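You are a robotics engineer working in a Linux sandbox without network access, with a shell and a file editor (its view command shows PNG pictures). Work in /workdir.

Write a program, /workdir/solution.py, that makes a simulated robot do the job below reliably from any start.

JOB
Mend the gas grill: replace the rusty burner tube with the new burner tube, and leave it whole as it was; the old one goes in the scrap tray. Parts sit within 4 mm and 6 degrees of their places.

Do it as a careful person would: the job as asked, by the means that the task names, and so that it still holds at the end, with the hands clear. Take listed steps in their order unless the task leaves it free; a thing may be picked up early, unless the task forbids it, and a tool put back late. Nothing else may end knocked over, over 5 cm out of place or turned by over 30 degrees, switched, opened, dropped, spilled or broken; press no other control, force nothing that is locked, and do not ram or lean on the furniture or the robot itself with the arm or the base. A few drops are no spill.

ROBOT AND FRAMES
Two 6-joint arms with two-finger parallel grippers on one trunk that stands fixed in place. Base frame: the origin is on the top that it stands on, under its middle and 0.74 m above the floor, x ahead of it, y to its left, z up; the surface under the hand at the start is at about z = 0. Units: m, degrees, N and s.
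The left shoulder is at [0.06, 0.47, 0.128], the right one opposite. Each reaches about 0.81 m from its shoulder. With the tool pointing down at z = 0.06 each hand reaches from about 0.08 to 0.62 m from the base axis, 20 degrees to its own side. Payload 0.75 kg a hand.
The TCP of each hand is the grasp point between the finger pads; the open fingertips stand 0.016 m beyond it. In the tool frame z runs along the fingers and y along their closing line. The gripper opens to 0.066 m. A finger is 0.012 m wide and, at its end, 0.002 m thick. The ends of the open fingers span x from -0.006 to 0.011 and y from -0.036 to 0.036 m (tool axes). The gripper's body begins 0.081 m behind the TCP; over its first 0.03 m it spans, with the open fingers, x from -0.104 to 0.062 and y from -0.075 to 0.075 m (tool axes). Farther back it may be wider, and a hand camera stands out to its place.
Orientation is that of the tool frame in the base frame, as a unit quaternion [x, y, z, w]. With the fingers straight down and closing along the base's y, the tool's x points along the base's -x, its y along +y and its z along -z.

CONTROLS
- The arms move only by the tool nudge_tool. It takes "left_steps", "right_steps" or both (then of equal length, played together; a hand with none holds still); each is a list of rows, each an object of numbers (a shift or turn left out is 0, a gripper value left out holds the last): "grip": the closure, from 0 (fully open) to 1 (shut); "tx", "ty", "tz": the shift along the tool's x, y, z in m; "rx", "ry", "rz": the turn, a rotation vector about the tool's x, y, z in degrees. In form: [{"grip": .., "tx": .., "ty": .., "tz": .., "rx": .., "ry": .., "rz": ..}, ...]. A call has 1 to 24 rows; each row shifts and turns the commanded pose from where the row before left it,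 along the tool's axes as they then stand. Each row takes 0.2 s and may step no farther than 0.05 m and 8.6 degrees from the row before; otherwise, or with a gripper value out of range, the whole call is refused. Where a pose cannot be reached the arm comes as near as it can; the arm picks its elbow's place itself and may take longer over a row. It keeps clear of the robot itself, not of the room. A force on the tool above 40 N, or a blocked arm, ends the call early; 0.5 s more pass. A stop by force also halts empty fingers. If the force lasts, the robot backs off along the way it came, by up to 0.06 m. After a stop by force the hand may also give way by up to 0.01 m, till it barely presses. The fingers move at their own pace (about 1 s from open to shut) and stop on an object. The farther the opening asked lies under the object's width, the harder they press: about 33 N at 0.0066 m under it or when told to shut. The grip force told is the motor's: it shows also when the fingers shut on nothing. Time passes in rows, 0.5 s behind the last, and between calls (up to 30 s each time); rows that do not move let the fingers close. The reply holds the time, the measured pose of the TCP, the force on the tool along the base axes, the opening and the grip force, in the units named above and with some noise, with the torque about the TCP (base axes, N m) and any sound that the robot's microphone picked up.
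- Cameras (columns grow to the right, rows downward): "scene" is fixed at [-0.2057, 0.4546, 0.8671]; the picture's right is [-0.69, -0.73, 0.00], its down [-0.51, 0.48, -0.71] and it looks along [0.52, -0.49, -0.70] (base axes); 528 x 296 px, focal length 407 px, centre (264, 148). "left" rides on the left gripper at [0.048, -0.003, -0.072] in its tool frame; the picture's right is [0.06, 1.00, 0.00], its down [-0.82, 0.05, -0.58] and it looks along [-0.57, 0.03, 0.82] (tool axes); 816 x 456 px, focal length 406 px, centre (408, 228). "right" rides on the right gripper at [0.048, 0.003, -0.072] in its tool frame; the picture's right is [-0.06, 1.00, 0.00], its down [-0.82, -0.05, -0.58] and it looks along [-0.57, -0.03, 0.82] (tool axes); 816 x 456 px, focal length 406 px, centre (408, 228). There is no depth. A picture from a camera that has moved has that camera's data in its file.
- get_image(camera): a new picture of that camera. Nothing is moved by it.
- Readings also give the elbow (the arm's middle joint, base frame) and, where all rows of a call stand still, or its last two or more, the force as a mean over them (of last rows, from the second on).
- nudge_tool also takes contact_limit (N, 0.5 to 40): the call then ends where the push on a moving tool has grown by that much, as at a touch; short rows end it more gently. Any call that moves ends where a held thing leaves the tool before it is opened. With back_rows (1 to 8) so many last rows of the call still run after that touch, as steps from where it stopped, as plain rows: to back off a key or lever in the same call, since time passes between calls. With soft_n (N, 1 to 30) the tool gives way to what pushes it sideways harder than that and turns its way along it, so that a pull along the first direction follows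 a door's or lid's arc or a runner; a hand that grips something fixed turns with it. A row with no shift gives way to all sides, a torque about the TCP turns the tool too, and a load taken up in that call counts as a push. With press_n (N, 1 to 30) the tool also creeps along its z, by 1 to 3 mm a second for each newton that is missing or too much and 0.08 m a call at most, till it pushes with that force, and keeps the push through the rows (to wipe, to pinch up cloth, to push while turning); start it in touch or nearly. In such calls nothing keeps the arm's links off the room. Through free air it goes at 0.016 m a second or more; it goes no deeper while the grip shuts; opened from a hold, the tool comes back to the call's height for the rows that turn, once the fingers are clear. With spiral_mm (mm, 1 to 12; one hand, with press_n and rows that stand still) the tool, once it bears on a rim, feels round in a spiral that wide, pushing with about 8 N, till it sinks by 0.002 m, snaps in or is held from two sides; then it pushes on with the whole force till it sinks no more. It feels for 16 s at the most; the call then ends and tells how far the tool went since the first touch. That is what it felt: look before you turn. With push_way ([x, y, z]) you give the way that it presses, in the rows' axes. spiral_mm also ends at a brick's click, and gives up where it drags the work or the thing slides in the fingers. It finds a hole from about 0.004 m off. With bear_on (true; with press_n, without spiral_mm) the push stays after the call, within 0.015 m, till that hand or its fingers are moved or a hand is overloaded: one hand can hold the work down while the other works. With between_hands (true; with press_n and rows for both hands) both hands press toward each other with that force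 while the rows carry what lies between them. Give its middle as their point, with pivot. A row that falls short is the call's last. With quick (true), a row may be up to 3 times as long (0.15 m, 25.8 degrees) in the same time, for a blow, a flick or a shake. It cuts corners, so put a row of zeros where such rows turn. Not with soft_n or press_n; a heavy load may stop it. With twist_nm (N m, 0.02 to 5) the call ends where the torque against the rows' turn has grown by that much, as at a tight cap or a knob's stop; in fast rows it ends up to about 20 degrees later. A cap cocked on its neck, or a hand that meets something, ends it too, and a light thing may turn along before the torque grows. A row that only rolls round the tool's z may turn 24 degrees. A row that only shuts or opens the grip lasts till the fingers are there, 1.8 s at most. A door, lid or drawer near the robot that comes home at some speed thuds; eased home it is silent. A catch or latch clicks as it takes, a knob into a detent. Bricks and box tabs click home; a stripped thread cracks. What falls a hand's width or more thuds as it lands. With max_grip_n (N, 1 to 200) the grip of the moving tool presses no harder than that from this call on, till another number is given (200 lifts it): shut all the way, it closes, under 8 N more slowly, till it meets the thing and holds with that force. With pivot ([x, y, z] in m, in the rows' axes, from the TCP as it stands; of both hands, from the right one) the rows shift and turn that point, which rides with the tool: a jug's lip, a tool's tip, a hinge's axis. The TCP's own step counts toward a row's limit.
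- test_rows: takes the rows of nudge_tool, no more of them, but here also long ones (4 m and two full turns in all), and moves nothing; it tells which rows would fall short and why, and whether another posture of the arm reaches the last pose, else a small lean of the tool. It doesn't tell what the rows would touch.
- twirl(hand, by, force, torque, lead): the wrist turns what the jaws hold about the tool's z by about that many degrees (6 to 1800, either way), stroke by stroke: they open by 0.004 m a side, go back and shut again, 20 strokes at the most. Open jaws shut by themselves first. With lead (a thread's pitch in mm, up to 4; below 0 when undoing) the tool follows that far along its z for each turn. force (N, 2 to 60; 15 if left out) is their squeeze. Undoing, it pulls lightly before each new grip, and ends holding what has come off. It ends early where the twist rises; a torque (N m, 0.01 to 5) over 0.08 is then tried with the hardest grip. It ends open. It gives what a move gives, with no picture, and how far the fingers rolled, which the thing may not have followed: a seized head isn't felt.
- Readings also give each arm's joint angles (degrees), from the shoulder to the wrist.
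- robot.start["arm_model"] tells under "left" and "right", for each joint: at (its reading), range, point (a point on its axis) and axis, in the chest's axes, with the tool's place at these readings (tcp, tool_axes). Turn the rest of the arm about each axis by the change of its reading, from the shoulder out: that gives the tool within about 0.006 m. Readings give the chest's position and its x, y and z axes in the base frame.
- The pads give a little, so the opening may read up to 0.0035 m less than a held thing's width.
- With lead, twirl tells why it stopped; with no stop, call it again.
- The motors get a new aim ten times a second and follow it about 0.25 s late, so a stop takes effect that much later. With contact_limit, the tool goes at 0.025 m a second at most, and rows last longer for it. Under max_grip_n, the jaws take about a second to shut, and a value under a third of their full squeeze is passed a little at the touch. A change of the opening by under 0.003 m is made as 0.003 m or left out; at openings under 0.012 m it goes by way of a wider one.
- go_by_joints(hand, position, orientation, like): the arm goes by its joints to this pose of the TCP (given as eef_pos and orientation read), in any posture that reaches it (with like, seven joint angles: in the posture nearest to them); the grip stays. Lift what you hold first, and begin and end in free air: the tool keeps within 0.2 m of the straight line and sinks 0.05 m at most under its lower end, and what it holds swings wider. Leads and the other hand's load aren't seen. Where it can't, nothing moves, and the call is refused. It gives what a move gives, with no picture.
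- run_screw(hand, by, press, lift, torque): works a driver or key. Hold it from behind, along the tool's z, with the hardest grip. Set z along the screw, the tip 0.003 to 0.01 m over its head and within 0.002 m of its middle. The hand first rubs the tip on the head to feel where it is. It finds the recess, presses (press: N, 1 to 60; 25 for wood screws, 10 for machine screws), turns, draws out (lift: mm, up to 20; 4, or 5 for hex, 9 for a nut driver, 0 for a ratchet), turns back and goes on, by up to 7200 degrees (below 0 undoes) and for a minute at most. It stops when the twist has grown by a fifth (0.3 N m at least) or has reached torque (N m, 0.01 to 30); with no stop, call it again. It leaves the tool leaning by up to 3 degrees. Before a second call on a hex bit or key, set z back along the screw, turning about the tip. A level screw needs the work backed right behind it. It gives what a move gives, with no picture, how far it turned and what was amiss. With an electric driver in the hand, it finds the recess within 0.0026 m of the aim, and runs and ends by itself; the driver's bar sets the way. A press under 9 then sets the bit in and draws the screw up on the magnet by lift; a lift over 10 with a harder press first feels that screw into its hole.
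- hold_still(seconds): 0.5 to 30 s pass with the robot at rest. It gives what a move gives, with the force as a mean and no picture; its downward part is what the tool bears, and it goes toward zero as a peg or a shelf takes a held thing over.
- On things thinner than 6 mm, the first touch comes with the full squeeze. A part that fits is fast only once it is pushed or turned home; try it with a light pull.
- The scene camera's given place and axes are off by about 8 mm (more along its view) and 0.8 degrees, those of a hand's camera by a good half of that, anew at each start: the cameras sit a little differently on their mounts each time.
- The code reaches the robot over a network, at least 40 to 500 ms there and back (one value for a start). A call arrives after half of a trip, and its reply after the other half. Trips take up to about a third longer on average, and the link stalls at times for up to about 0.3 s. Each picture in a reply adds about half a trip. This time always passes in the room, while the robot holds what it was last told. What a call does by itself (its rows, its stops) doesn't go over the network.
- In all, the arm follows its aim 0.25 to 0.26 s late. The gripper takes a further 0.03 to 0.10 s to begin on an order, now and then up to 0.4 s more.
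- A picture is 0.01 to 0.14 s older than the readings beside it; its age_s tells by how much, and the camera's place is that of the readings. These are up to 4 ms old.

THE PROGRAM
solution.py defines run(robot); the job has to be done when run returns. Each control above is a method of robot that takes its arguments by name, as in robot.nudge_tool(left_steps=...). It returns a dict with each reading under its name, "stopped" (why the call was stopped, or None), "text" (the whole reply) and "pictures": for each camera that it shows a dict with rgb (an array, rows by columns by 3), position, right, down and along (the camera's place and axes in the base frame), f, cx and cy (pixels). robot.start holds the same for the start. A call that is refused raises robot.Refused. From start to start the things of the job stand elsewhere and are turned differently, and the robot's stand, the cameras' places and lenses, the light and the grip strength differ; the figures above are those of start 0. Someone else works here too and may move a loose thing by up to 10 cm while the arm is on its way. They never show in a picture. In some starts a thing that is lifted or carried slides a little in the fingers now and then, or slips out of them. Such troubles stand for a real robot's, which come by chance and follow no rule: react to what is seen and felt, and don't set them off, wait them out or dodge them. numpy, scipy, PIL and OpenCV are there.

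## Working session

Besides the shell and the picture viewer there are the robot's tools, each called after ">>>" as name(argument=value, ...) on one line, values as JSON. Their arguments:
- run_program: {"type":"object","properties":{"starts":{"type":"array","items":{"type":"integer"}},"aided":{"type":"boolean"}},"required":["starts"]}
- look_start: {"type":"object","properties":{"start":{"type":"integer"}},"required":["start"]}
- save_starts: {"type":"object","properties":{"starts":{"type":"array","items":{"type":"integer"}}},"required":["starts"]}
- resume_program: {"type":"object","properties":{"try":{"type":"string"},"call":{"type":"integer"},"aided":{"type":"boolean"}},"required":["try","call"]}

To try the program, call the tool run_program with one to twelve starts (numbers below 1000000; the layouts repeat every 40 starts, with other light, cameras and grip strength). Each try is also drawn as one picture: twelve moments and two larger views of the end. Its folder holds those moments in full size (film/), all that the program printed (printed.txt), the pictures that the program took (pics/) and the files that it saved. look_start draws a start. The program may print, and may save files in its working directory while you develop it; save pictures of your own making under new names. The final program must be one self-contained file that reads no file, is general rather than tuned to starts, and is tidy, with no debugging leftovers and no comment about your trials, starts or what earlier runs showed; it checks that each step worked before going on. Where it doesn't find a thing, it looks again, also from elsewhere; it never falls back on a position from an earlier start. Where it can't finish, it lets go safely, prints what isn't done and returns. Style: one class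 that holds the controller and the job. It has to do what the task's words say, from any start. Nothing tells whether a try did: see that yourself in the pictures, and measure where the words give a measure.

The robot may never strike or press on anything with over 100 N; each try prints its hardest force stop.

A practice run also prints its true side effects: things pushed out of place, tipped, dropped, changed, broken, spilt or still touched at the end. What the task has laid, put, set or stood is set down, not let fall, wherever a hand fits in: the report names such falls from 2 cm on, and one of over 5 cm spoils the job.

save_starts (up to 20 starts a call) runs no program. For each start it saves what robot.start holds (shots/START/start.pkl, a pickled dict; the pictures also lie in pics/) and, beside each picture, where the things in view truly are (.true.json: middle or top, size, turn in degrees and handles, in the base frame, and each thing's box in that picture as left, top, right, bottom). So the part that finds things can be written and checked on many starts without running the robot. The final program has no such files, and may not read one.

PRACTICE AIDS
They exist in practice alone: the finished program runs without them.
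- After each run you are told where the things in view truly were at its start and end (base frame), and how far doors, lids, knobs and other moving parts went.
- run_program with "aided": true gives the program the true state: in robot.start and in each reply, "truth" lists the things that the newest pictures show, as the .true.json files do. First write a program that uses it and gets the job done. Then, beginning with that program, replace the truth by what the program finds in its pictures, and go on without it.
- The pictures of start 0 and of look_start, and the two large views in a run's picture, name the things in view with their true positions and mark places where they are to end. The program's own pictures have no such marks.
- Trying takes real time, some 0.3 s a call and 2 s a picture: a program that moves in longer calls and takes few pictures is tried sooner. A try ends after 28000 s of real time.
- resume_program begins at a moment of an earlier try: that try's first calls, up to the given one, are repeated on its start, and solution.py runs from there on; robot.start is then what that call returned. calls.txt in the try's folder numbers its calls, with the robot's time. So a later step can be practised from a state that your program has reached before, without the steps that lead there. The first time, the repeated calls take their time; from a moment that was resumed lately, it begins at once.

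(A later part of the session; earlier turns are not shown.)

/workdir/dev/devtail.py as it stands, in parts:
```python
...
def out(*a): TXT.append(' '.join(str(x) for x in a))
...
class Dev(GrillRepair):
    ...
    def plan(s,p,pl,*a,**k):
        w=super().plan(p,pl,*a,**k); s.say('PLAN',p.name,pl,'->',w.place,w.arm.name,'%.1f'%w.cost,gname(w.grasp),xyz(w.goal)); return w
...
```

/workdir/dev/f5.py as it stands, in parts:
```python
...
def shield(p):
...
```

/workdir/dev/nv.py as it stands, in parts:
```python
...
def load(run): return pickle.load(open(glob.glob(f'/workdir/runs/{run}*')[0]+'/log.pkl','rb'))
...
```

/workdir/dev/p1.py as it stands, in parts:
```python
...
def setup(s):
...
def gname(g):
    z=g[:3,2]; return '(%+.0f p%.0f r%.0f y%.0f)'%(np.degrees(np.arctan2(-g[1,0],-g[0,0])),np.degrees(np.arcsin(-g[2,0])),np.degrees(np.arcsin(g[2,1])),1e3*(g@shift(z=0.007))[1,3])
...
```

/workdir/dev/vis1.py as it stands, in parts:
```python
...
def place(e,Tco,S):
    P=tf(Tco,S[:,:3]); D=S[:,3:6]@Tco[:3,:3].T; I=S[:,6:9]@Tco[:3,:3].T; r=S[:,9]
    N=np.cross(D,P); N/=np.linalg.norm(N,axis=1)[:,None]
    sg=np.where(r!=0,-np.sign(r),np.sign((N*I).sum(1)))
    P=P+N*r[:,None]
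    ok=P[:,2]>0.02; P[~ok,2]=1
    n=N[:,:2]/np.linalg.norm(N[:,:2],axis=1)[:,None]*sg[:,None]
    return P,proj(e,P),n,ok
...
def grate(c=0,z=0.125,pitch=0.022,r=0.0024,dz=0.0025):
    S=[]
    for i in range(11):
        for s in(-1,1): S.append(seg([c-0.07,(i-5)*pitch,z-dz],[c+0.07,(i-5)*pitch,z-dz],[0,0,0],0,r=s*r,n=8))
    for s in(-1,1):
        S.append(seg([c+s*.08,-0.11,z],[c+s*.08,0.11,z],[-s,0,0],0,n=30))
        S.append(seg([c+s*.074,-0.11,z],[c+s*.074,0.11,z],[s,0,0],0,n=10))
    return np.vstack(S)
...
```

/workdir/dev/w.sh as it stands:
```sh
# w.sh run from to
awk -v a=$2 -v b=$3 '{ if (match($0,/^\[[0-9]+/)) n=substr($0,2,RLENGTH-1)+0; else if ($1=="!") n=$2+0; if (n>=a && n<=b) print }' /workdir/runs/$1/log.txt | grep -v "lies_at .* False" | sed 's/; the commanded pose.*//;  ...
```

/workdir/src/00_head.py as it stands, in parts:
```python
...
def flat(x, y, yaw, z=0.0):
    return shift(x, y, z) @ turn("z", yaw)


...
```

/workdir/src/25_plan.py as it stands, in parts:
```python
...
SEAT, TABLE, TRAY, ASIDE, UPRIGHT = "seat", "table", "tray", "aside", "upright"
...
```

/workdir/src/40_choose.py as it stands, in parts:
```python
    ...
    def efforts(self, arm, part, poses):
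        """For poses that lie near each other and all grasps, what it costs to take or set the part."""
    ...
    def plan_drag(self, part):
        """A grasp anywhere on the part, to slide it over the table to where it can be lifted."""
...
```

```bash
cd /workdir; grep -n "PLAN\|calibrated\|recognise heat\|RETREAT" runs/034_start170/log.txt | sed 's/  */ /g' | cut -c1-210; cat dev/nv.py | head -40
```

```text
1:[40 v11] calibrated (0.403 0.186 0.000 yaw -129 tilt 0.0) [-0.8 0.1 -0.1 0.5 0.4 1.2] [ 1.2 -0.1 -0. -2.9 -0.8 4.3]
5:[60 v17] PLAN grate table -> table left 2.6 (-0 p8 r0 y0) (0.435 0.560 0.000 yaw 90 tilt 0.0)
21:[93 v24] PLAN heat shield table -> table left 1.8 (+90 p14 r0 y-1) (0.105 0.215 0.000 yaw 150 tilt 0.0)
22:[97 v25] recognise heat shield True 0.98/117 (0.351 0.121 0.075 yaw -129 tilt 0.3) roll 0 [-0.5 0.8 0.2 -0.1 0.3 0. ] TRUE err [4.1 3.8 0.2] yaw 1 tilt 0
23:[100 v26] recognise heat shield True 0.98/127 (0.351 0.121 0.075 yaw -129 tilt 0.2) roll 0 [ 0.2 0.1 0.1 -0. -0.1 -0. ] TRUE err [4.1 3.6 0.4] yaw 1 tilt 0
34:[123 v31] recognise heat shield True 0.96/82 (0.106 0.214 0.002 yaw 150 tilt 0.2) roll 0 [-0.9 -0.8 0.9 -0.5 0. -0. ] TRUE err [ 3.9 -0. 1.6] yaw 0 tilt 0
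36:[123 v31] PLAN rusty tube tray -> table left 6.9 (+90 p18 r0 y-8) (0.150 -0.040 0.000 yaw 120 tilt 0.0)
38:[123 v31] PLAN rusty tube tray -> table left 6.9 (+90 p18 r0 y-8) (0.150 -0.040 0.000 yaw 120 tilt 0.0)
55:[157 v38] PLAN rusty tube tray -> tray right 2.0 (+91 p14 r-3 y-8) (0.247 -0.280 0.004 yaw -90 tilt 0.0)
59:[170 v40] PLAN rusty tube tray -> tray right 3.2 (+94 p28 r-7 y-0) (0.247 -0.280 0.004 yaw -90 tilt 0.0)
77:[202 v48] PLAN new tube seat -> table right 4.6 (-91 p7 r5 y0) (0.180 -0.085 0.000 yaw 135 tilt 0.0)
92:[232 v55] PLAN new tube seat -> seat left 1.2 (+90 p18 r0 y0) (0.354 0.119 0.046 yaw -129 tilt 0.0)
113:[268 v63] PLAN heat shield seat -> seat left 0.9 (+90 p14 r0 y-1) (0.351 0.121 0.075 yaw -129 tilt 0.0)
114:[271 v64] recognise heat shield True 0.94/94 (0.106 0.214 0.002 yaw 150 tilt 0.6) roll 0 [ 0.1 0.1 -0.1 0. 0.4 0. ] TRUE err [ 3.8 -0. 1.5] yaw 0 tilt 0
115:[274 v65] recognise heat shield True 0.91/123 (0.105 0.214 0.001 yaw 150 tilt 0.2) roll 0 [ 0.4 0.6 -0.6 0.1 -0.5 -0.1] TRUE err [ 3.2 -0.4 0.9] yaw -0 tilt 0
131:[308 v71] recognise heat shield True 0.97/116 (0.352 0.122 0.075 yaw -129 tilt 0.3) roll 0 [-0.5 -0.3 0.3 -0.1 0.3 0.1] TRUE err [3.9 3.6 0.4] yaw -0 tilt 0
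134:[308 v71] PLAN grate seat -> seat left 2.0 (-0 p8 r0 y0) (0.354 0.122 0.108 yaw -129 tilt 0.0)
import pickle,glob,json,time,sys
exec(compile(''.join(open(_f).read() for _f in sorted(glob.glob('/workdir/src/*.py'))),'src','exec'))
np.set_printoptions(suppress=True,linewidth=200,precision=2)
def load(run): return pickle.load(open(glob.glob(f'/workdir/runs/{run}*')[0]+'/log.pkl','rb'))
def shot(s): return pickle.load(open(f'/workdir/shots/{s}/start.pkl','rb'))
def truth(s):
    th={}
    for c in ['scene','left','right']:
        for t in json.load(open(f'/workdir/shots/{s}/pics/000_{c}.true.json'))['things']:
            if 'centre' in t: th[(t['name'],tuple(t['centre']))]=t
    return list(th.values())
def thing(tr,name,f=lambda t:True):
    t=[t for t in tr if t['name']==name and 'centre' in t and f(t)]
    if not t: return None
    t=t[0]; T=flat(*t['centre'][:2],t['yaw'],t['centre'][2]-t['size'][2]/2)
    return T@shift(y=0.018) if name=='gas grill' else T
def draw(view,items,k=1,gam=1,flip=True,mask=False):
    im=(255*(view.rgb/255.)**gam).astype(np.uint8)
    if mask: im=im.copy(); im[view.hidden>0,2]=160
    im=cv2.resize(im,None,fx=k,fy=k,interpolation=cv2.INTER_CUBIC if k>=1 else cv2.INTER_AREA).copy()
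    for S,T,col in items:
        P,n,ok=outline_in(view,S,T)
        for p in pixels(view,P)[ok]:
            if np.abs(p).max()<3000: cv2.circle(im,(int(round((p[0]+.5)*k-.5)),int(round((p[1]+.5)*k-.5))),1,col,-1)
    return np.ascontiguousarray(im[::-1,::-1]) if flip and view.rgb.shape[1]>600 else im
def mont(ims,cols,out='/workdir/dev/a.png'):
    h=max(i.shape[0] for i in ims);w=max(i.shape[1] for i in ims); M=np.zeros((h*((len(ims)+cols-1)//cols),w*cols,3),np.uint8)
    for k,i in enumerate(ims): M[(k//cols)*h:(k//cols)*h+i.shape[0],(k%cols)*w:(k%cols)*w+i.shape[1]]=i
    cv2.imwrite(out,M[...,::-1])
def dif(A,B):
    v=to_vector(inv(A)@B); return np.r_[v[:3]*1e3,np.degrees(v[3:])]
def views(run):
    d=f'/workdir/runs/{run}'; L=pickle.load(open(d+'/log.pkl','rb'))
    P=sorted((p for p in glob.glob(d+'/pics/*.png') if not p.split('/')[-1].startswith('000_')),key=lambda p:int(p.split('/')[-1].split('_')[0]))
    if len(P)!=len(L): print('pictures',len(P),'log',len(L)); P=P[-len(L):] if len(P)>len(L) else P
    return [SimpleNamespace(**r,path=p) for r,p in zip(L,P)]
def full(v):
    v.rgb=np.ascontiguousarray(cv2.imread(v.path)[...,::-1]); v.slopes=gradients(v.rgb,0.6); v.hidden=np.zeros(v.rgb.shape[:2],np.uint8)
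    v.tint=np.ones(3)
    if v.cam in SIDES: hide_fingers(v,v.op)
```

```bash
cd /workdir/dev; ls ../runs/033_start170/pics/*.png | tail -12 | xargs -n1 basename | tr '\n' ' '; cat > p7.py <<'E'
from p1 import *
st=pickle.load(open('/workdir/runs/034_start170/state.pkl','rb'))
x=setup(10); x.grill=st['grill']; x.bare=st['bare']; x.tray.pose=st['tray']; x.arms=x.left,x.right=st['arms']
x.grate.pose=flat(0.435,0.56,90); x.old.pose=flat(0.247,-0.28,-90,0.004); x.new.pose=x.grill@x.new.seat
for pose in ((0.148,0.203,5),(0.148,0.203,185)):
    x.shield.pose=flat(*pose); out=[]; t0=time.time()
    for a in x.arms:
        e=x.efforts(a,x.shield,x.shield.pose[None])[0]; print(a.name,e.reshape(2,4,3).round(1).tolist())
    d=x.plan_drag(x.shield); print('drag',d.cost,d.arm.name,d.goal[:2,3],d.grasp[:3,3])
    for k in range(4):
        w=x.plan(x.shield,SEAT); x.shield.pose=w.goal; out.append(f"{w.place[:2]}:{w.arm.name[0]}{w.cost:.1f}{gname(w.grasp)}{w.goal[:2,3]}")
        if w.place==SEAT or w.cost>30: break
    print(pose,'%.0fs'%(time.time()-t0),*out)
E
python p7.py
python - <<'E'
import cv2,glob,numpy as np
P=sorted(glob.glob('/workdir/runs/033_start170/pics/*.png'))
P=[p for p in P if int(p.split('/')[-1][:3]) in (137,)]+P[-5:]
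ims=[cv2.resize(cv2.imread(p)[::-1,::-1],None,fx=.6,fy=.6,interpolation=cv2.INTER_AREA) for p in P]
cv2.imwrite('/workdir/dev/a.png',np.vstack([np.hstack(ims[:3]),np.hstack(ims[3:])])); print(P)
E
```

```text
292_left.png 300_left.png 303_left.png 310_left.png 317_right.png 320_right.png 325_right.png 330_right.png 334_right.png 337_right.png 344_right.png 348_right.png left [[[38.1, 39.8, 36.7], [41.8, 39.9, 40.6], [44.8, 43.0, 42.6], [50.6, 45.7, 44.1]], [[33.8, 34.8, 33.4], [34.9, 33.5, 33.2], [33.5, 33.3, 31.9], [33.4, 31.9, 33.1]]]
right [[[1004.7, 1090.7, 1171.6], [822.9, 906.0, 991.3], [638.4, 722.5, 807.4], [445.2, 539.2, 623.9]], [[1011.9, 1097.0, 1179.1], [1191.3, 1273.2, 1355.8], [1361.0, 1443.4, 1524.4], [1524.4, 1605.2, 1688.3]]]
drag 5.21658762704614 left [0.13 0.2 ] [-0.    0.04  0.02]
(0.148, 0.203, 5) 1s as:l5.2(-90 p21 r0 y42)[0.13 0.2 ] ta:l11.4(-90 p21 r0 y14)[0.14 0.22] se:l4.7(+90 p0 r0 y-0)[0.35 0.12]
left [[[33.4, 34.8, 33.8], [33.2, 33.5, 34.9], [31.9, 33.3, 33.5], [33.1, 31.9, 33.4]], [[36.7, 39.8, 38.1], [40.6, 39.9, 41.8], [42.6, 43.0, 44.8], [44.1, 45.7, 50.6]]]
right [[[1179.1, 1097.0, 1011.9], [1355.8, 1273.2, 1191.3], [1524.4, 1443.4, 1361.0], [1688.3, 1605.2, 1524.4]], [[1171.6, 1090.7, 1004.7], [991.3, 906.0, 822.9], [807.4, 722.5, 638.4], [623.9, 539.2, 445.2]]]
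drag 5.21658762704614 left [0.13 0.2 ] [-0.   -0.04  0.02]
(0.148, 0.203, 185) 0s as:l5.2(+90 p21 r0 y-42)[0.13 0.2 ] se:l3.2(+90 p21 r0 y-14)[0.35 0.12]
['/workdir/runs/033_start170/pics/137_left.png', '/workdir/runs/033_start170/pics/330_right.png', '/workdir/runs/033_start170/pics/334_right.png', '/workdir/runs/033_start170/pics/337_right.png', '/workdir/runs/033_start170/pics/344_right.png', '/workdir/runs/033_start170/pics/348_right.png']
```

```bash
cd /workdir/dev; python - <<'E'
import cv2,glob,numpy as np
P=sorted(glob.glob('/workdir/runs/033_start170/pics/*.png'))
P=[p for p in P if int(p.split('/')[-1][:3]) in (123,127,133,137,148,172,178,181,189)]
ims=[cv2.resize(cv2.imread(p)[::-1,::-1],None,fx=.6,fy=.6,interpolation=cv2.INTER_AREA) for p in P]
cv2.imwrite('/workdir/dev/a.png',np.vstack([np.hstack(ims[:3]),np.hstack(ims[3:6]),np.hstack(ims[6:])])); print(P)
E
```

```text
['/workdir/runs/033_start170/pics/123_left.png', '/workdir/runs/033_start170/pics/127_left.png', '/workdir/runs/033_start170/pics/133_left.png', '/workdir/runs/033_start170/pics/137_left.png', '/workdir/runs/033_start170/pics/148_left.png', '/workdir/runs/033_start170/pics/172_left.png', '/workdir/runs/033_start170/pics/178_left.png', '/workdir/runs/033_start170/pics/181_left.png', '/workdir/runs/033_start170/pics/189_left.png']
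```

View /workdir/dev/a.png

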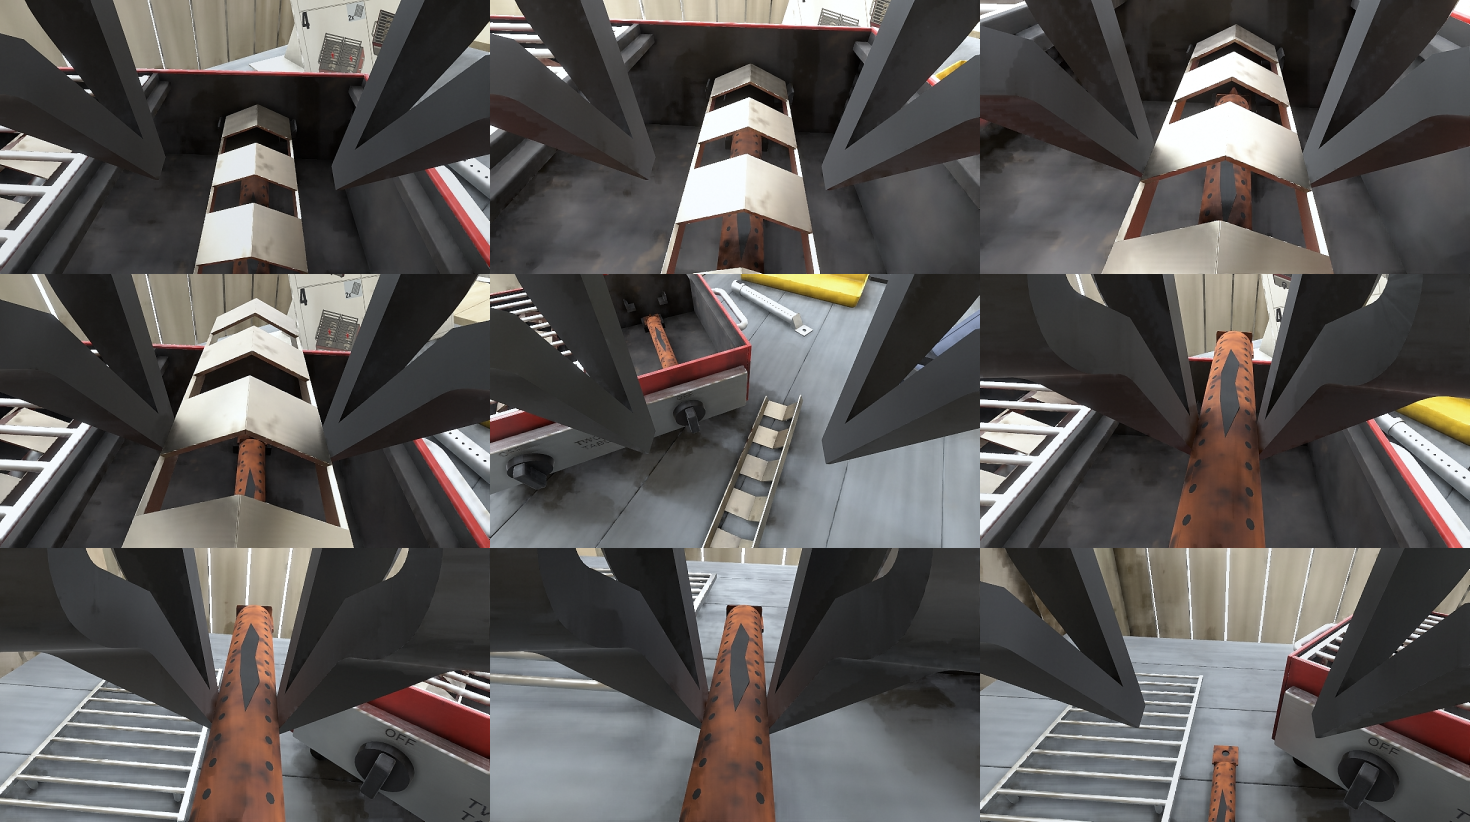

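```bash
cd /workdir; sed -n 116,124p runs/033_start170/calls.txt; for d in runs/0{20,21,27,30,31,32}_start*; do [ -f $d/log.txt ] && awk -v d=${d#runs/} '/PLAN/{p=$4" "$5" "$6} /in hand/{h=$0; sub(/.* at /,"",h); sub(/ F .*/,"",h)} /left the tool/{print d, p, "|", $2, $7, "| last:", h; getline; getline; getline; x=$0}' $d/log.txt; done | sed 's/  */ /g' | cut -c1-150
```

```text
116 258.3 s nudge_tool
117 261.2 s nudge_tool
118 261.6 s get_image
119 265.5 s hold_still
120 269.5 s nudge_tool
121 269.9 s get_image
122 276.6 s hold_still
123 280.0 s nudge_tool
124 283.5 s nudge_tool
020_start104 heat shield table | 103 9 | last: [ 1. -1.1 1.2 -0.1 -0. -0. ]
020_start104 new tube seat | 253 22 | last: (0.228 -0.056 0.003 yaw -30 tilt 0.3)
020_start104 grate seat -> | 352 8 | last: (0.125 0.125 0.002 yaw -135 tilt 1.2)
020_start84 grate table -> | 81 7 | last: [-1.6 0.3 31.6 -0. 0.4 0.3]
020_start84 heat shield seat | 201 11 | last: (0.167 -0.204 0.000 yaw -15 tilt 0.4)
020_start88 grate seat -> | 270 14 | last: (0.423 0.468 0.001 yaw -0 tilt 0.3)
021_start106 heat shield seat | 267 9 | last: (0.087 0.198 0.000 yaw 166 tilt 0.4)
021_start107 grate table -> | 83 21 | last: (0.434 0.574 0.138 yaw 90 tilt 2.3)
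021_start107 heat shield seat | 278 11 | last: (0.103 0.215 0.002 yaw 165 tilt 0.5)
021_start107 grate seat -> | 342 11 | last: [-13.8 -1.9 23.7 -1.2 32.3 0.9]
021_start111 grate seat -> | 454 15 | last: [-230.2 -21.2 41.4 -0.9 1.6 0.5]
027_start122 heat shield table | 102 13 | last: [-0.4 0.7 -0. 0.1 0.1 0.1]
027_start124 rusty tube tray | 144 13 | last: [ 0.5 -0.4 0.2 -0. 0.2 0. ]
027_start125 heat shield table | 105 8 | last: [-2.1 2.5 1.5 0.1 -0. 0. ]
027_start126 new tube seat | 172 8 | last: (0.415 -0.292 0.001 yaw 88 tilt 0.3)
027_start127 new tube seat | 171 18 | last: (0.295 -0.118 0.001 yaw 113 tilt 0.5)
027_start127 new tube seat | 268 12 | last: (0.333 -0.065 0.000 yaw -179 tilt 0.7)
027_start127 rusty tube tray | 370 13 | last: (0.072 0.205 -0.000 yaw -90 tilt 0.9)
027_start129 rusty tube tray | 142 11 | last: [ 0.7 -3.9 96.5 -0.6 -4.3 -0.2]
027_start131 grate seat -> | 313 9 | last: (0.467 0.572 -0.002 yaw 90 tilt 0.5)
030_start124 rusty tube tray | 140 16 | last: [-0.8 -0.4 -0.2 -0.2 0.3 0. ]
030_start133 new tube seat | 240 11 | last: (0.163 -0.056 0.002 yaw 136 tilt 0.0)
030_start136 rusty tube tray | 137 11 | last: [ 1.2 1. -1.1 0.1 0.5 -0.4]
030_start140 grate seat -> | 246 12 | last: (0.409 0.351 -0.000 yaw 60 tilt 0.3)
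031_start129 heat shield table | 115 7 | last: (0.372 -0.445 0.143 yaw -105 tilt 1.8)
031_start129 grate seat -> | 296 10 | last: (0.436 0.512 -0.001 yaw 15 tilt 0.3)
031_start143 rusty tube tray | 141 5 | last: [ 0.5 -0.4 -1.2 -0.1 0.3 -0.1]
031_start146 grate table -> | 86 11 | last: (0.433 0.555 0.140 yaw 90 tilt 1.9)
031_start147 grate seat -> | 332 15 | last: (0.454 0.564 -0.001 yaw 90 tilt 0.5)
032_start154 heat shield table | 105 14 | last: [-0.7 0.9 -0.7 -0.1 0.3 0.4]
032_start154 heat shield seat | 266 12 | last: (0.089 0.213 -0.000 yaw 165 tilt 0.3)
032_start156 grate table -> | 85 8 | last: (0.449 0.482 0.146 yaw 0 tilt 7.7)
032_start156 grate seat -> | 254 13 | last: (0.442 0.481 0.001 yaw -3 tilt 0.4)
032_start156 grate seat -> | 301 14 | last: [ 0.3 -2.4 41.6 -1.9 2.2 0.7]
032_start158 new tube seat | 185 14 | last: (0.350 -0.245 0.000 yaw -74 tilt 0.4)
032_start158 grate seat -> | 318 13 | last: (0.505 0.468 0.000 yaw 90 tilt 0.6)
032_start158 grate seat -> | 339 10 | last: (0.499 0.470 0.001 yaw 89 tilt 0.5)
032_start159 rusty tube tray | 164 6 | last: [-1.6 -1. -0.6 -0.3 0.2 0.1]
032_start159 grate seat -> | 310 15 | last: (0.076 -0.203 0.001 yaw 0 tilt 0.8)
032_start159 grate seat -> | 332 16 | last: (0.075 -0.209 0.001 yaw 0 tilt 0.6)
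```

>>> run_program(starts=[173,174,175,176,177,178,179,180,181,182,183,184], aided=true)

```text
start 173: the program ran to its end; ended at 844 s after 378 calls; force stops 0; side effects: none; picture: runs/035_start173/film.png
truly, at the start (base frame, m): gas grill middle [0.447, 0.142, 0.064], turned -126.0 degrees; burner tube middle [0.515, 0.196, 0.058], turned -126.0 degrees; heat shield middle [0.512, 0.199, 0.088], turned -126.0 degrees; grill grate middle [0.512, 0.199, 0.116], turned -126.0 degrees; burner tube middle [0.282, -0.214, 0.013], turned -64.0 degrees; heat shield middle [0.412, 0.063, 0.088], turned -126.0 degrees; grill grate middle [0.412, 0.063, 0.116], turned -126.0 degrees; rusty burner tube middle [0.415, 0.061, 0.058], turned -126.0 degrees; scrap tray top [0.35, -0.385, 0.004], turned -90.0 degrees; scrap tray middle [0.35, -0.385, 0.014], turned -90.0 degrees; leaflet middle [0.662, -0.362, 0.133], turned -80.0 degrees
truly, at the end (base frame, m): gas grill middle [0.447, 0.142, 0.064], turned -126.0 degrees; heat shield middle [0.512, 0.199, 0.088], turned -126.0 degrees; grill grate middle [0.512, 0.199, 0.116], turned -126.0 degrees; burner tube middle [0.416, 0.061, 0.058], turned -126.0 degrees; heat shield middle [0.411, 0.063, 0.088], turned -127.0 degrees; grill grate middle [0.412, 0.061, 0.116], turned -127.0 degrees; rusty burner tube middle [0.354, -0.382, 0.017], turned 90.0 degrees; scrap tray top [0.35, -0.385, 0.004], turned -90.0 degrees; scrap tray middle [0.35, -0.385, 0.014], turned -90.0 degrees; leaflet middle [0.662, -0.362, 0.133], turned -80.0 degrees
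DONE calls 378 views 82 t 844.3 real 1074 cpu 101 | 369:slide5

start 174: the program ran to its end; ended at 731 s after 329 calls; force stops 0; side effects: none; picture: runs/035_start174/film.png
truly, at the start (base frame, m): gas grill middle [0.376, 0.225, 0.064], turned -70.0 degrees; burner tube middle [0.368, 0.311, 0.058], turned -70.0 degrees; heat shield middle [0.364, 0.31, 0.088], turned -70.0 degrees; grill grate middle [0.364, 0.31, 0.116], turned -70.0 degrees; burner tube middle [0.172, -0.091, 0.013], turned 95.0 degrees; heat shield middle [0.421, 0.152, 0.088], turned -70.0 degrees; grill grate middle [0.421, 0.152, 0.116], turned -70.0 degrees; rusty burner tube middle [0.425, 0.153, 0.058], turned -70.0 degrees; scrap tray top [0.35, -0.285, 0.004], turned -90.0 degrees; scrap tray middle [0.35, -0.285, 0.014], turned -90.0 degrees
truly, at the end (base frame, m): gas grill middle [0.376, 0.225, 0.064], turned -70.0 degrees; burner tube middle [0.368, 0.311, 0.058], turned -70.0 degrees; heat shield middle [0.364, 0.31, 0.088], turned -70.0 degrees; grill grate middle [0.364, 0.31, 0.116], turned -70.0 degrees; burner tube middle [0.427, 0.153, 0.058], turned -70.0 degrees; heat shield middle [0.423, 0.152, 0.088], turned -70.0 degrees; grill grate middle [0.421, 0.152, 0.116], turned -70.0 degrees; rusty burner tube middle [0.351, -0.283, 0.017], turned -90.0 degrees; scrap tray top [0.35, -0.285, 0.004], turned -90.0 degrees; scrap tray middle [0.35, -0.285, 0.014], turned -90.0 degrees
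DONE calls 329 views 72 t 731.2 real 958 cpu 56 | 320:slide2

start 175: the program ran to its end; ended at 817 s after 395 calls; force stops 0; side effects: none; picture: runs/035_start175/film.png
truly, at the start (base frame, m): gas grill middle [0.388, 0.219, 0.064], turned -55.0 degrees; burner tube middle [0.358, 0.301, 0.058], turned -55.0 degrees; heat shield middle [0.355, 0.298, 0.088], turned -55.0 degrees; grill grate middle [0.355, 0.298, 0.116], turned -55.0 degrees; burner tube middle [0.437, -0.138, 0.013], turned -111.0 degrees; heat shield middle [0.451, 0.161, 0.088], turned -55.0 degrees; grill grate middle [0.451, 0.161, 0.116], turned -55.0 degrees; rusty burner tube middle [0.454, 0.163, 0.058], turned -55.0 degrees; scrap tray top [0.35, -0.285, 0.004], turned -90.0 degrees; scrap tray middle [0.35, -0.285, 0.014], turned -90.0 degrees
truly, at the end (base frame, m): gas grill middle [0.388, 0.219, 0.064], turned -55.0 degrees; burner tube middle [0.358, 0.301, 0.058], turned -55.0 degrees; heat shield middle [0.355, 0.298, 0.088], turned -55.0 degrees; grill grate middle [0.355, 0.298, 0.116], turned -55.0 degrees; burner tube middle [0.454, 0.162, 0.058], turned -55.0 degrees; heat shield middle [0.451, 0.159, 0.088], turned -55.0 degrees; grill grate middle [0.453, 0.162, 0.116], turned -55.0 degrees; rusty burner tube middle [0.35, -0.284, 0.017], turned 91.0 degrees; scrap tray top [0.35, -0.285, 0.004], turned -90.0 degrees; scrap tray middle [0.35, -0.285, 0.014], turned -90.0 degrees
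DONE calls 395 views 84 t 817.4 real 1087 cpu 94 | 278:moved hea, 296:drag hea, 386:slide2

start 176: the program ran to its end; ended at 628 s after 328 calls; force stops 0; side effects: none; picture: runs/035_start176/film.png
truly, at the start (base frame, m): gas grill middle [0.33, 0.105, 0.064], turned -131.0 degrees; burner tube middle [0.402, 0.154, 0.058], turned -131.0 degrees; heat shield middle [0.399, 0.156, 0.088], turned -131.0 degrees; grill grate middle [0.399, 0.156, 0.116], turned -131.0 degrees; burner tube middle [0.369, -0.214, 0.013], turned 72.0 degrees; heat shield middle [0.289, 0.029, 0.088], turned -131.0 degrees; grill grate middle [0.289, 0.029, 0.116], turned -131.0 degrees; rusty burner tube middle [0.292, 0.027, 0.058], turned -131.0 degrees; scrap tray top [0.35, -0.385, 0.004], turned -90.0 degrees; scrap tray middle [0.35, -0.385, 0.014], turned -90.0 degrees
truly, at the end (base frame, m): gas grill middle [0.33, 0.105, 0.064], turned -131.0 degrees; burner tube middle [0.402, 0.154, 0.058], turned -131.0 degrees; heat shield middle [0.399, 0.156, 0.088], turned -131.0 degrees; grill grate middle [0.399, 0.156, 0.116], turned -131.0 degrees; burner tube middle [0.291, 0.026, 0.058], turned -131.0 degrees; heat shield middle [0.289, 0.03, 0.088], turned -131.0 degrees; grill grate middle [0.289, 0.029, 0.116], turned -131.0 degrees; rusty burner tube middle [0.347, -0.382, 0.017], turned 91.0 degrees; scrap tray top [0.35, -0.385, 0.004], turned -90.0 degrees; scrap tray middle [0.35, -0.385, 0.014], turned -90.0 degrees; leaflet middle [0.634, -0.436, 0.133], turned -96.0 degrees
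DONE calls 328 views 72 t 627.8 real 913 cpu 51 | 153:tray?, 153:retreat rus, 319:slide1

start 177: the program ran to its end; ended at 931 s after 386 calls; force stops 0; side effects: none; picture: runs/035_start177/film.png
truly, at the start (base frame, m): gas grill middle [0.356, 0.149, 0.064], turned -55.0 degrees; burner tube middle [0.326, 0.231, 0.058], turned -55.0 degrees; heat shield middle [0.322, 0.228, 0.088], turned -55.0 degrees; grill grate middle [0.322, 0.228, 0.116], turned -55.0 degrees; burner tube middle [0.248, -0.164, 0.013], turned 102.0 degrees; heat shield middle [0.419, 0.091, 0.088], turned -55.0 degrees; grill grate middle [0.419, 0.091, 0.116], turned -55.0 degrees; rusty burner tube middle [0.422, 0.093, 0.058], turned -55.0 degrees; scrap tray top [0.296, -0.325, 0.004], turned 80.0 degrees; scrap tray middle [0.296, -0.325, 0.014], turned 80.0 degrees
truly, at the end (base frame, m): gas grill middle [0.356, 0.149, 0.064], turned -55.0 degrees; burner tube middle [0.326, 0.231, 0.058], turned -55.0 degrees; heat shield middle [0.322, 0.228, 0.088], turned -55.0 degrees; grill grate middle [0.322, 0.228, 0.116], turned -55.0 degrees; burner tube middle [0.423, 0.093, 0.058], turned -55.0 degrees; heat shield middle [0.42, 0.091, 0.088], turned -55.0 degrees; grill grate middle [0.419, 0.091, 0.116], turned -55.0 degrees; rusty burner tube middle [0.292, -0.325, 0.017], turned -100.0 degrees; scrap tray top [0.296, -0.325, 0.004], turned 80.0 degrees; scrap tray middle [0.296, -0.325, 0.014], turned 80.0 degrees; leaflet middle [0.577, -0.411, 0.133], turned -91.0 degrees
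DONE calls 386 views 86 t 930.6 real 1139 cpu 84 | 377:slide2

start 178: the program ran to its end; ended at 1004 s after 458 calls; force stops 0; side effects: none; picture: runs/035_start178/film.png
truly, at the start (base frame, m): gas grill middle [0.278, 0.173, 0.064], turned -72.0 degrees; burner tube middle [0.273, 0.26, 0.058], turned -72.0 degrees; heat shield middle [0.269, 0.259, 0.088], turned -72.0 degrees; grill grate middle [0.269, 0.259, 0.116], turned -72.0 degrees; burner tube middle [0.162, -0.194, 0.013], turned 171.0 degrees; heat shield middle [0.321, 0.099, 0.088], turned -72.0 degrees; grill grate middle [0.321, 0.099, 0.116], turned -72.0 degrees; rusty burner tube middle [0.325, 0.1, 0.058], turned -72.0 degrees; scrap tray top [0.35, -0.385, 0.004], turned -90.0 degrees; scrap tray middle [0.35, -0.385, 0.014], turned -90.0 degrees
truly, at the end (base frame, m): gas grill middle [0.278, 0.173, 0.064], turned -72.0 degrees; burner tube middle [0.273, 0.26, 0.058], turned -72.0 degrees; heat shield middle [0.269, 0.259, 0.088], turned -72.0 degrees; grill grate middle [0.269, 0.259, 0.116], turned -72.0 degrees; burner tube middle [0.325, 0.1, 0.058], turned -72.0 degrees; heat shield middle [0.323, 0.101, 0.088], turned -72.0 degrees; grill grate middle [0.319, 0.098, 0.116], turned -72.0 degrees; rusty burner tube middle [0.349, -0.38, 0.017], turned -89.0 degrees; scrap tray top [0.35, -0.385, 0.004], turned -90.0 degrees; scrap tray middle [0.35, -0.385, 0.014], turned -90.0 degrees; leaflet middle [0.648, -0.378, 0.133], turned -86.0 degrees
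DONE calls 458 views 98 t 1003.5 real 1258 cpu 110 | !265:stopped in row 11 (left , 302:unseen rus, 449:slide2

start 179: the program ran to its end; ended at 618 s after 322 calls; force stops 0; side effects: none; picture: runs/035_start179/film.png
truly, at the start (base frame, m): gas grill middle [0.359, 0.088, 0.064], turned -52.0 degrees; burner tube middle [0.324, 0.167, 0.058], turned -52.0 degrees; heat shield middle [0.321, 0.165, 0.088], turned -52.0 degrees; grill grate middle [0.321, 0.165, 0.116], turned -52.0 degrees; burner tube middle [0.389, -0.273, 0.013], turned -85.0 degrees; heat shield middle [0.425, 0.033, 0.088], turned -52.0 degrees; grill grate middle [0.425, 0.033, 0.116], turned -52.0 degrees; rusty burner tube middle [0.428, 0.035, 0.058], turned -52.0 degrees; scrap tray top [0.35, -0.385, 0.004], turned -90.0 degrees; scrap tray middle [0.35, -0.385, 0.014], turned -90.0 degrees
truly, at the end (base frame, m): gas grill middle [0.359, 0.088, 0.064], turned -52.0 degrees; burner tube middle [0.324, 0.167, 0.058], turned -52.0 degrees; heat shield middle [0.321, 0.165, 0.088], turned -52.0 degrees; grill grate middle [0.321, 0.165, 0.116], turned -52.0 degrees; burner tube middle [0.429, 0.036, 0.058], turned -52.0 degrees; heat shield middle [0.427, 0.034, 0.088], turned -52.0 degrees; grill grate middle [0.426, 0.032, 0.116], turned -52.0 degrees; rusty burner tube middle [0.345, -0.383, 0.017], turned -90.0 degrees; scrap tray top [0.35, -0.385, 0.004], turned -90.0 degrees; scrap tray middle [0.35, -0.385, 0.014], turned -90.0 degrees; leaflet middle [0.679, -0.414, 0.133], turned -97.0 degrees
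DONE calls 322 views 69 t 617.6 real 860 cpu 57 | !121:right hand out of reach,, 121:retreat hea, !189:stopped in row 9 (right , 313:slide2

start 180: the program ran to its end; ended at 739 s after 365 calls; force stops 0; side effects: none; picture: runs/035_start180/film.png
truly, at the start (base frame, m): gas grill middle [0.272, 0.031, 0.064], turned -106.0 degrees; burner tube middle [0.315, 0.106, 0.058], turned -106.0 degrees; heat shield middle [0.312, 0.107, 0.088], turned -106.0 degrees; grill grate middle [0.312, 0.107, 0.116], turned -106.0 degrees; burner tube middle [0.398, -0.283, 0.013], turned 65.0 degrees; heat shield middle [0.267, -0.055, 0.088], turned -106.0 degrees; grill grate middle [0.267, -0.055, 0.116], turned -106.0 degrees; rusty burner tube middle [0.27, -0.056, 0.058], turned -106.0 degrees; scrap tray top [0.35, -0.485, 0.004], turned -90.0 degrees; scrap tray middle [0.35, -0.485, 0.014], turned -90.0 degrees
truly, at the end (base frame, m): gas grill middle [0.272, 0.031, 0.064], turned -106.0 degrees; burner tube middle [0.315, 0.106, 0.058], turned -106.0 degrees; heat shield middle [0.312, 0.107, 0.088], turned -106.0 degrees; grill grate middle [0.312, 0.107, 0.116], turned -106.0 degrees; burner tube middle [0.271, -0.055, 0.058], turned -105.0 degrees; heat shield middle [0.267, -0.053, 0.088], turned -105.0 degrees; grill grate middle [0.267, -0.055, 0.116], turned -105.0 degrees; rusty burner tube middle [0.347, -0.483, 0.017], turned -90.0 degrees; scrap tray top [0.35, -0.485, 0.004], turned -90.0 degrees; scrap tray middle [0.35, -0.485, 0.014], turned -90.0 degrees; leaflet middle [0.679, -0.48, 0.133], turned -83.0 degrees
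DONE calls 365 views 81 t 738.6 real 1005 cpu 69 | !107:stopped in row 8 (left h, 204:retreat new, 305:moved gra, !318:stopped in row 15 (right, 356:slide1

start 181: the program ran to its end; ended at 759 s after 353 calls; force stops 0; side effects: none; picture: runs/035_start181/film.png
truly, at the start (base frame, m): gas grill middle [0.331, 0.122, 0.064], turned -37.0 degrees; burner tube middle [0.277, 0.191, 0.058], turned -37.0 degrees; heat shield middle [0.274, 0.187, 0.088], turned -37.0 degrees; grill grate middle [0.274, 0.187, 0.116], turned -37.0 degrees; burner tube middle [0.28, -0.19, 0.013], turned -117.0 degrees; heat shield middle [0.408, 0.086, 0.088], turned -37.0 degrees; grill grate middle [0.408, 0.086, 0.116], turned -37.0 degrees; rusty burner tube middle [0.411, 0.089, 0.058], turned -37.0 degrees; scrap tray top [0.35, -0.385, 0.004], turned -90.0 degrees; scrap tray middle [0.35, -0.385, 0.014], turned -90.0 degrees; leaflet middle [0.654, -0.375, 0.133], turned -103.0 degrees
truly, at the end (base frame, m): gas grill middle [0.331, 0.122, 0.064], turned -37.0 degrees; burner tube middle [0.277, 0.191, 0.058], turned -37.0 degrees; heat shield middle [0.274, 0.187, 0.088], turned -37.0 degrees; grill grate middle [0.274, 0.187, 0.116], turned -37.0 degrees; burner tube middle [0.411, 0.091, 0.058], turned -37.0 degrees; heat shield middle [0.409, 0.089, 0.088], turned -37.0 degrees; grill grate middle [0.408, 0.087, 0.116], turned -37.0 degrees; rusty burner tube middle [0.347, -0.385, 0.017], turned 90.0 degrees; scrap tray top [0.35, -0.385, 0.004], turned -90.0 degrees; scrap tray middle [0.35, -0.385, 0.014], turned -90.0 degrees; leaflet middle [0.654, -0.375, 0.133], turned -103.0 degrees
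DONE calls 353 views 77 t 758.4 real 999 cpu 73 | 344:slide1

start 182: the program ran to its end; ended at 655 s after 292 calls; force stops 0; side effects: none; picture: runs/035_start182/film.png
truly, at the start (base frame, m): gas grill middle [0.369, 0.016, 0.064], turned -53.0 degrees; burner tube middle [0.336, 0.096, 0.058], turned -53.0 degrees; heat shield middle [0.333, 0.094, 0.088], turned -53.0 degrees; grill grate middle [0.333, 0.094, 0.116], turned -53.0 degrees; burner tube middle [0.318, -0.297, 0.013], turned 75.0 degrees; heat shield middle [0.433, -0.041, 0.088], turned -53.0 degrees; grill grate middle [0.433, -0.041, 0.116], turned -53.0 degrees; rusty burner tube middle [0.436, -0.039, 0.058], turned -53.0 degrees; scrap tray top [0.35, -0.435, 0.004], turned -90.0 degrees; scrap tray middle [0.35, -0.435, 0.014], turned -90.0 degrees
truly, at the end (base frame, m): gas grill middle [0.369, 0.016, 0.064], turned -53.0 degrees; burner tube middle [0.336, 0.096, 0.058], turned -53.0 degrees; heat shield middle [0.333, 0.094, 0.088], turned -53.0 degrees; grill grate middle [0.333, 0.094, 0.116], turned -53.0 degrees; burner tube middle [0.436, -0.04, 0.058], turned -54.0 degrees; heat shield middle [0.435, -0.04, 0.088], turned -54.0 degrees; grill grate middle [0.432, -0.043, 0.116], turned -53.0 degrees; rusty burner tube middle [0.349, -0.437, 0.017], turned -91.0 degrees; scrap tray top [0.35, -0.435, 0.004], turned -90.0 degrees; scrap tray middle [0.35, -0.435, 0.014], turned -90.0 degrees; leaflet middle [0.648, -0.483, 0.133], turned -96.0 degrees
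DONE calls 292 views 65 t 654.5 real 865 cpu 46 | 248:moved gra, 283:slide1

start 183: the program ran to its end; ended at 549 s after 280 calls; force stops 0; side effects: none; picture: runs/035_start183/film.png
truly, at the start (base frame, m): gas grill middle [0.293, 0.004, 0.064], turned -78.0 degrees; burner tube middle [0.297, 0.091, 0.058], turned -78.0 degrees; heat shield middle [0.293, 0.09, 0.088], turned -78.0 degrees; grill grate middle [0.293, 0.09, 0.116], turned -78.0 degrees; burner tube middle [0.268, -0.272, 0.013], turned 93.0 degrees; heat shield middle [0.329, -0.074, 0.088], turned -78.0 degrees; grill grate middle [0.329, -0.074, 0.116], turned -78.0 degrees; rusty burner tube middle [0.333, -0.073, 0.058], turned -78.0 degrees; scrap tray top [0.35, -0.385, 0.004], turned -90.0 degrees; scrap tray middle [0.35, -0.385, 0.014], turned -90.0 degrees; leaflet middle [0.659, -0.404, 0.133], turned -90.0 degrees
truly, at the end (base frame, m): gas grill middle [0.293, 0.004, 0.064], turned -78.0 degrees; burner tube middle [0.297, 0.091, 0.058], turned -78.0 degrees; heat shield middle [0.293, 0.09, 0.088], turned -78.0 degrees; grill grate middle [0.293, 0.09, 0.116], turned -78.0 degrees; burner tube middle [0.334, -0.073, 0.058], turned -77.0 degrees; heat shield middle [0.343, -0.112, 0.116], turned -88.0 degrees; grill grate middle [0.452, 0.46, 0.009], turned 0.0 degrees; rusty burner tube middle [0.346, -0.384, 0.017], turned -90.0 degrees; scrap tray top [0.35, -0.385, 0.004], turned -90.0 degrees; scrap tray middle [0.35, -0.385, 0.014], turned -90.0 degrees; leaflet middle [0.659, -0.404, 0.133], turned -90.0 degrees
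FAIL Stuck('no arm can bring the heat shield to the seat') calls 280 views 62 t 549.0 real 774 cpu 54 | 206:moved hea, !224:stopped in row 13 (right, !244:stopped in row 8 (right , !271:stopped in row 11 (right

start 184: the program ran to its end; ended at 918 s after 423 calls; force stops 0; side effects: none; picture: runs/035_start184/film.png
truly, at the start (base frame, m): gas grill middle [0.401, 0.196, 0.064], turned -57.0 degrees; burner tube middle [0.373, 0.278, 0.058], turned -57.0 degrees; heat shield middle [0.37, 0.276, 0.088], turned -57.0 degrees; grill grate middle [0.37, 0.276, 0.116], turned -57.0 degrees; burner tube middle [0.368, -0.151, 0.013], turned 110.0 degrees; heat shield middle [0.462, 0.136, 0.088], turned -57.0 degrees; grill grate middle [0.462, 0.136, 0.116], turned -57.0 degrees; rusty burner tube middle [0.466, 0.138, 0.058], turned -57.0 degrees; scrap tray top [0.35, -0.285, 0.004], turned -90.0 degrees; scrap tray middle [0.35, -0.285, 0.014], turned -90.0 degrees
truly, at the end (base frame, m): gas grill middle [0.401, 0.196, 0.064], turned -57.0 degrees; burner tube middle [0.373, 0.278, 0.058], turned -57.0 degrees; heat shield middle [0.37, 0.276, 0.088], turned -57.0 degrees; grill grate middle [0.37, 0.276, 0.116], turned -57.0 degrees; burner tube middle [0.465, 0.138, 0.058], turned -57.0 degrees; heat shield middle [0.462, 0.136, 0.088], turned -57.0 degrees; grill grate middle [0.462, 0.134, 0.116], turned -57.0 degrees; rusty burner tube middle [0.347, -0.285, 0.017], turned 90.0 degrees; scrap tray top [0.35, -0.285, 0.004], turned -90.0 degrees; scrap tray middle [0.35, -0.285, 0.014], turned -90.0 degrees; leaflet middle [0.634, -0.288, 0.133], turned -96.0 degrees
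DONE calls 423 views 94 t 918.3 real 1164 cpu 94 | 307:moved hea, 414:slide1
```

```bash
cd /workdir; bash dev/w.sh 035_start183 200 290 190
```

```text
[203 v47] recognise heat shield True 0.95/124 (0.375 -0.519 -0.001 yaw -90 tilt 0.4) roll 0 [ 0.2 -0. -0.4 0. 0.1 0. ] TRUE err [-8.3 -4.4 -0.6] yaw -0 tilt 0
[206 v48] recognise heat shield True 0.96/167 (0.419 -0.546 -0.001 yaw -90 tilt 0.4) roll 0 [26.7 44.7 -0.3 -0.1 -0.2 -0. ] TRUE err [-7.7 -4.3 -1.2] yaw -0 tilt 0
[209 v48] PLAN heat shield seat -> seat right 2.2 (+90 p21 r0 y-1) (0.323 -0.078 0.075 yaw -78 tilt 0.0)
[211 v49] recognise heat shield True 0.90/76 (0.419 -0.546 -0.001 yaw -90 tilt 0.4) roll 0 [-0.5 -0.4 0.7 0.3 0.2 0. ] TRUE err [-8.2 -3.9 -0.5] yaw -0 tilt 0
[214 v50] recognise heat shield True 0.96/134 (0.420 -0.546 -0.001 yaw -90 tilt 0.5) roll 0 [ 0.5 0.7 -0.3 -0.2 0. -0. ] TRUE err [-7.4 -4.4 -0.8] yaw -0 tilt 0
[217 v50] settle 3 [ 0.7 -0.8 0.1] 0.50
[220 v50] settle 3 [-0.1 -0.2 -0.3] 0.30
[221 v50] grip True 0.96/134 op 0.0555
[222 v51] in hand 0.94/128 op 0.0555 slide [ 0.2 -0.1 -0.5 -0. 0.2 0.1] skew 0.0 at (0.420 -0.547 -0.001 yaw -90 tilt 0.5) F [-0.4 0.8 2. ] TRUE err [-7.4 -4.8 -1.1] yaw -0 tilt 0
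 ! 224 nudge_tool stopped in row 13 (right hand): the held thing left the tool
[225 v51] touch miss(grill axes) [ 0.5 -0.1 0.5] [-0.1 0. -0. ] F [-0.4 -0.9 0.7]
[230 v52] recognise heat shield True 0.95/198 (0.413 -0.538 -0.000 yaw -91 tilt 0.3) roll 0 [-8.4 -6.7 0.6 -0.1 -0.6 -0.7] TRUE err [-8. -4.2 -0.4] yaw -1 tilt 0
[230 v52] PLAN heat shield seat -> seat right 2.2 (+90 p14 r0 y-1) (0.323 -0.078 0.075 yaw -78 tilt 0.0)
[233 v53] recognise heat shield True 0.91/93 (0.413 -0.538 -0.000 yaw -91 tilt 0.6) roll 0 [-0.3 -0.3 0.1 -0.1 0.6 -0. ] TRUE err [-8.2 -4. -0.3] yaw -1 tilt 0
[236 v54] recognise heat shield True 0.94/125 (0.414 -0.538 -0.001 yaw -91 tilt 0.5) roll 0 [ 0.3 0.9 -0.6 0.1 0. -0. ] TRUE err [-7.4 -4.3 -0.9] yaw -1 tilt 0
[238 v54] settle 2 [ 0.5 -0.2 0.4] 0.37
[240 v54] settle 2 [-0.4 -0. 0.5] 0.07
[241 v54] grip True 0.94/125 op 0.0555
[242 v55] in hand 0.94/129 op 0.0555 slide [ 0. -0.2 -0.5 -0. -0.2 0.3] skew 0.0 at (0.413 -0.539 -0.001 yaw -91 tilt 0.3) F [-0.2 -0.6 4.8] TRUE err [-7.5 -4.6 -1.2] yaw -1 tilt 0
 ! 244 nudge_tool stopped in row 8 (right hand): the held thing left the tool
[245 v55] touch miss(grill axes) [ 0.5 -0.1 -0.1] [-0. -0.2 -0.1] F [ 0.5 -1.3 -0.8]
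[250 v56] recognise heat shield True 0.95/198 (0.411 -0.540 -0.000 yaw -92 tilt 0.5) roll 0 [ 1.1 -2.9 0.9 -0.1 -0.6 -0.6] TRUE err [-8.4 -4.5 -0.2] yaw -1 tilt 0
[250 v56] PLAN heat shield seat -> seat right 2.1 (+90 p14 r0 y-1) (0.323 -0.078 0.075 yaw -78 tilt 0.0)
[253 v57] recognise heat shield True 0.90/90 (0.411 -0.539 -0.000 yaw -92 tilt 0.4) roll 0 [-0.4 0.3 -0.2 -0. 0.6 -0.1] TRUE err [-8.1 -4.2 -0.4] yaw -1 tilt 0
[256 v58] recognise heat shield True 0.95/127 (0.411 -0.539 -0.001 yaw -92 tilt 0.3) roll 0 [ 0.3 0.5 -0.7 0.1 -0. 0. ] TRUE err [-7.6 -4.5 -1.1] yaw -1 tilt 0
[259 v58] settle 3 [-0. -0.5 0.9] 0.22
[261 v58] settle 2 [ 0.4 -0.3 0. ] 0.02
[262 v58] grip True 0.95/127 op 0.0555
[263 v59] in hand 0.94/127 op 0.0555 slide [ 0.2 0.1 -0.2 -0.1 0. 0.2] skew 0.0 at (0.411 -0.540 -0.001 yaw -92 tilt 0.3) F [-1.9 -1.2 4.8] TRUE err [-7.6 -4.9 -1.3] yaw -1 tilt 0
[267 v60] in hand 0.92/125 op 0.0555 slide [-0. 0. -0. 0. 0.1 0. ] skew 0.0 at (0.410 -0.539 0.144 yaw -92 tilt 0.4) F [ 0.6 0.2 -3.9] TRUE err [-7.5 -5.2 -0.6] yaw -1 tilt 0
[269 v60] settle 2 [-0.2 1.7 0.9] 0.47
 ! 271 nudge_tool stopped in row 11 (right hand): the held thing left the tool
[272 v60] touch miss(grill axes) [-0.3 0.6 0.1] [ 0.2 -0. 0. ] F [-1. 1. -0.5]
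[277 v61] recognise heat shield True 0.55/56 (0.165 0.068 0.014 yaw -168 tilt 0.2) roll 0 [-196.1 -130.2 -121.3 -1.4 0.7 -89.8] TRUE err [-127.9 -22.1 -60.6] yaw 90 tilt 0
[277 v61] PLAN heat shield seat -> seat right 78.1 (-90 p21 r0 y1) (0.323 -0.078 0.075 yaw -78 tilt 0.0)
Traceback (most recent call last):
 File "solution.py", line 1880, in run
 try: x.mend(); end='DONE'
 ~~~~~~^^
 File "solution.py", line 1752, in mend
 self.bring(part, place)
 ~~~~~~~~~~^^^^^^^^^^^^^
 File "solution.py", line 1738, in bring
 raise Stuck(f"no arm can bring the {part.name} to the {place}")
<run_path>.Stuck: no arm can bring the heat shield to the seat

FAIL Stuck('no arm can bring the heat shield to the seat') calls 280 views 62 t 549.0 real 774 cpu 54 | 206:moved hea, !224:stopped in row 13 (right, !244:stopped in row 8 (right , !271:stop
```

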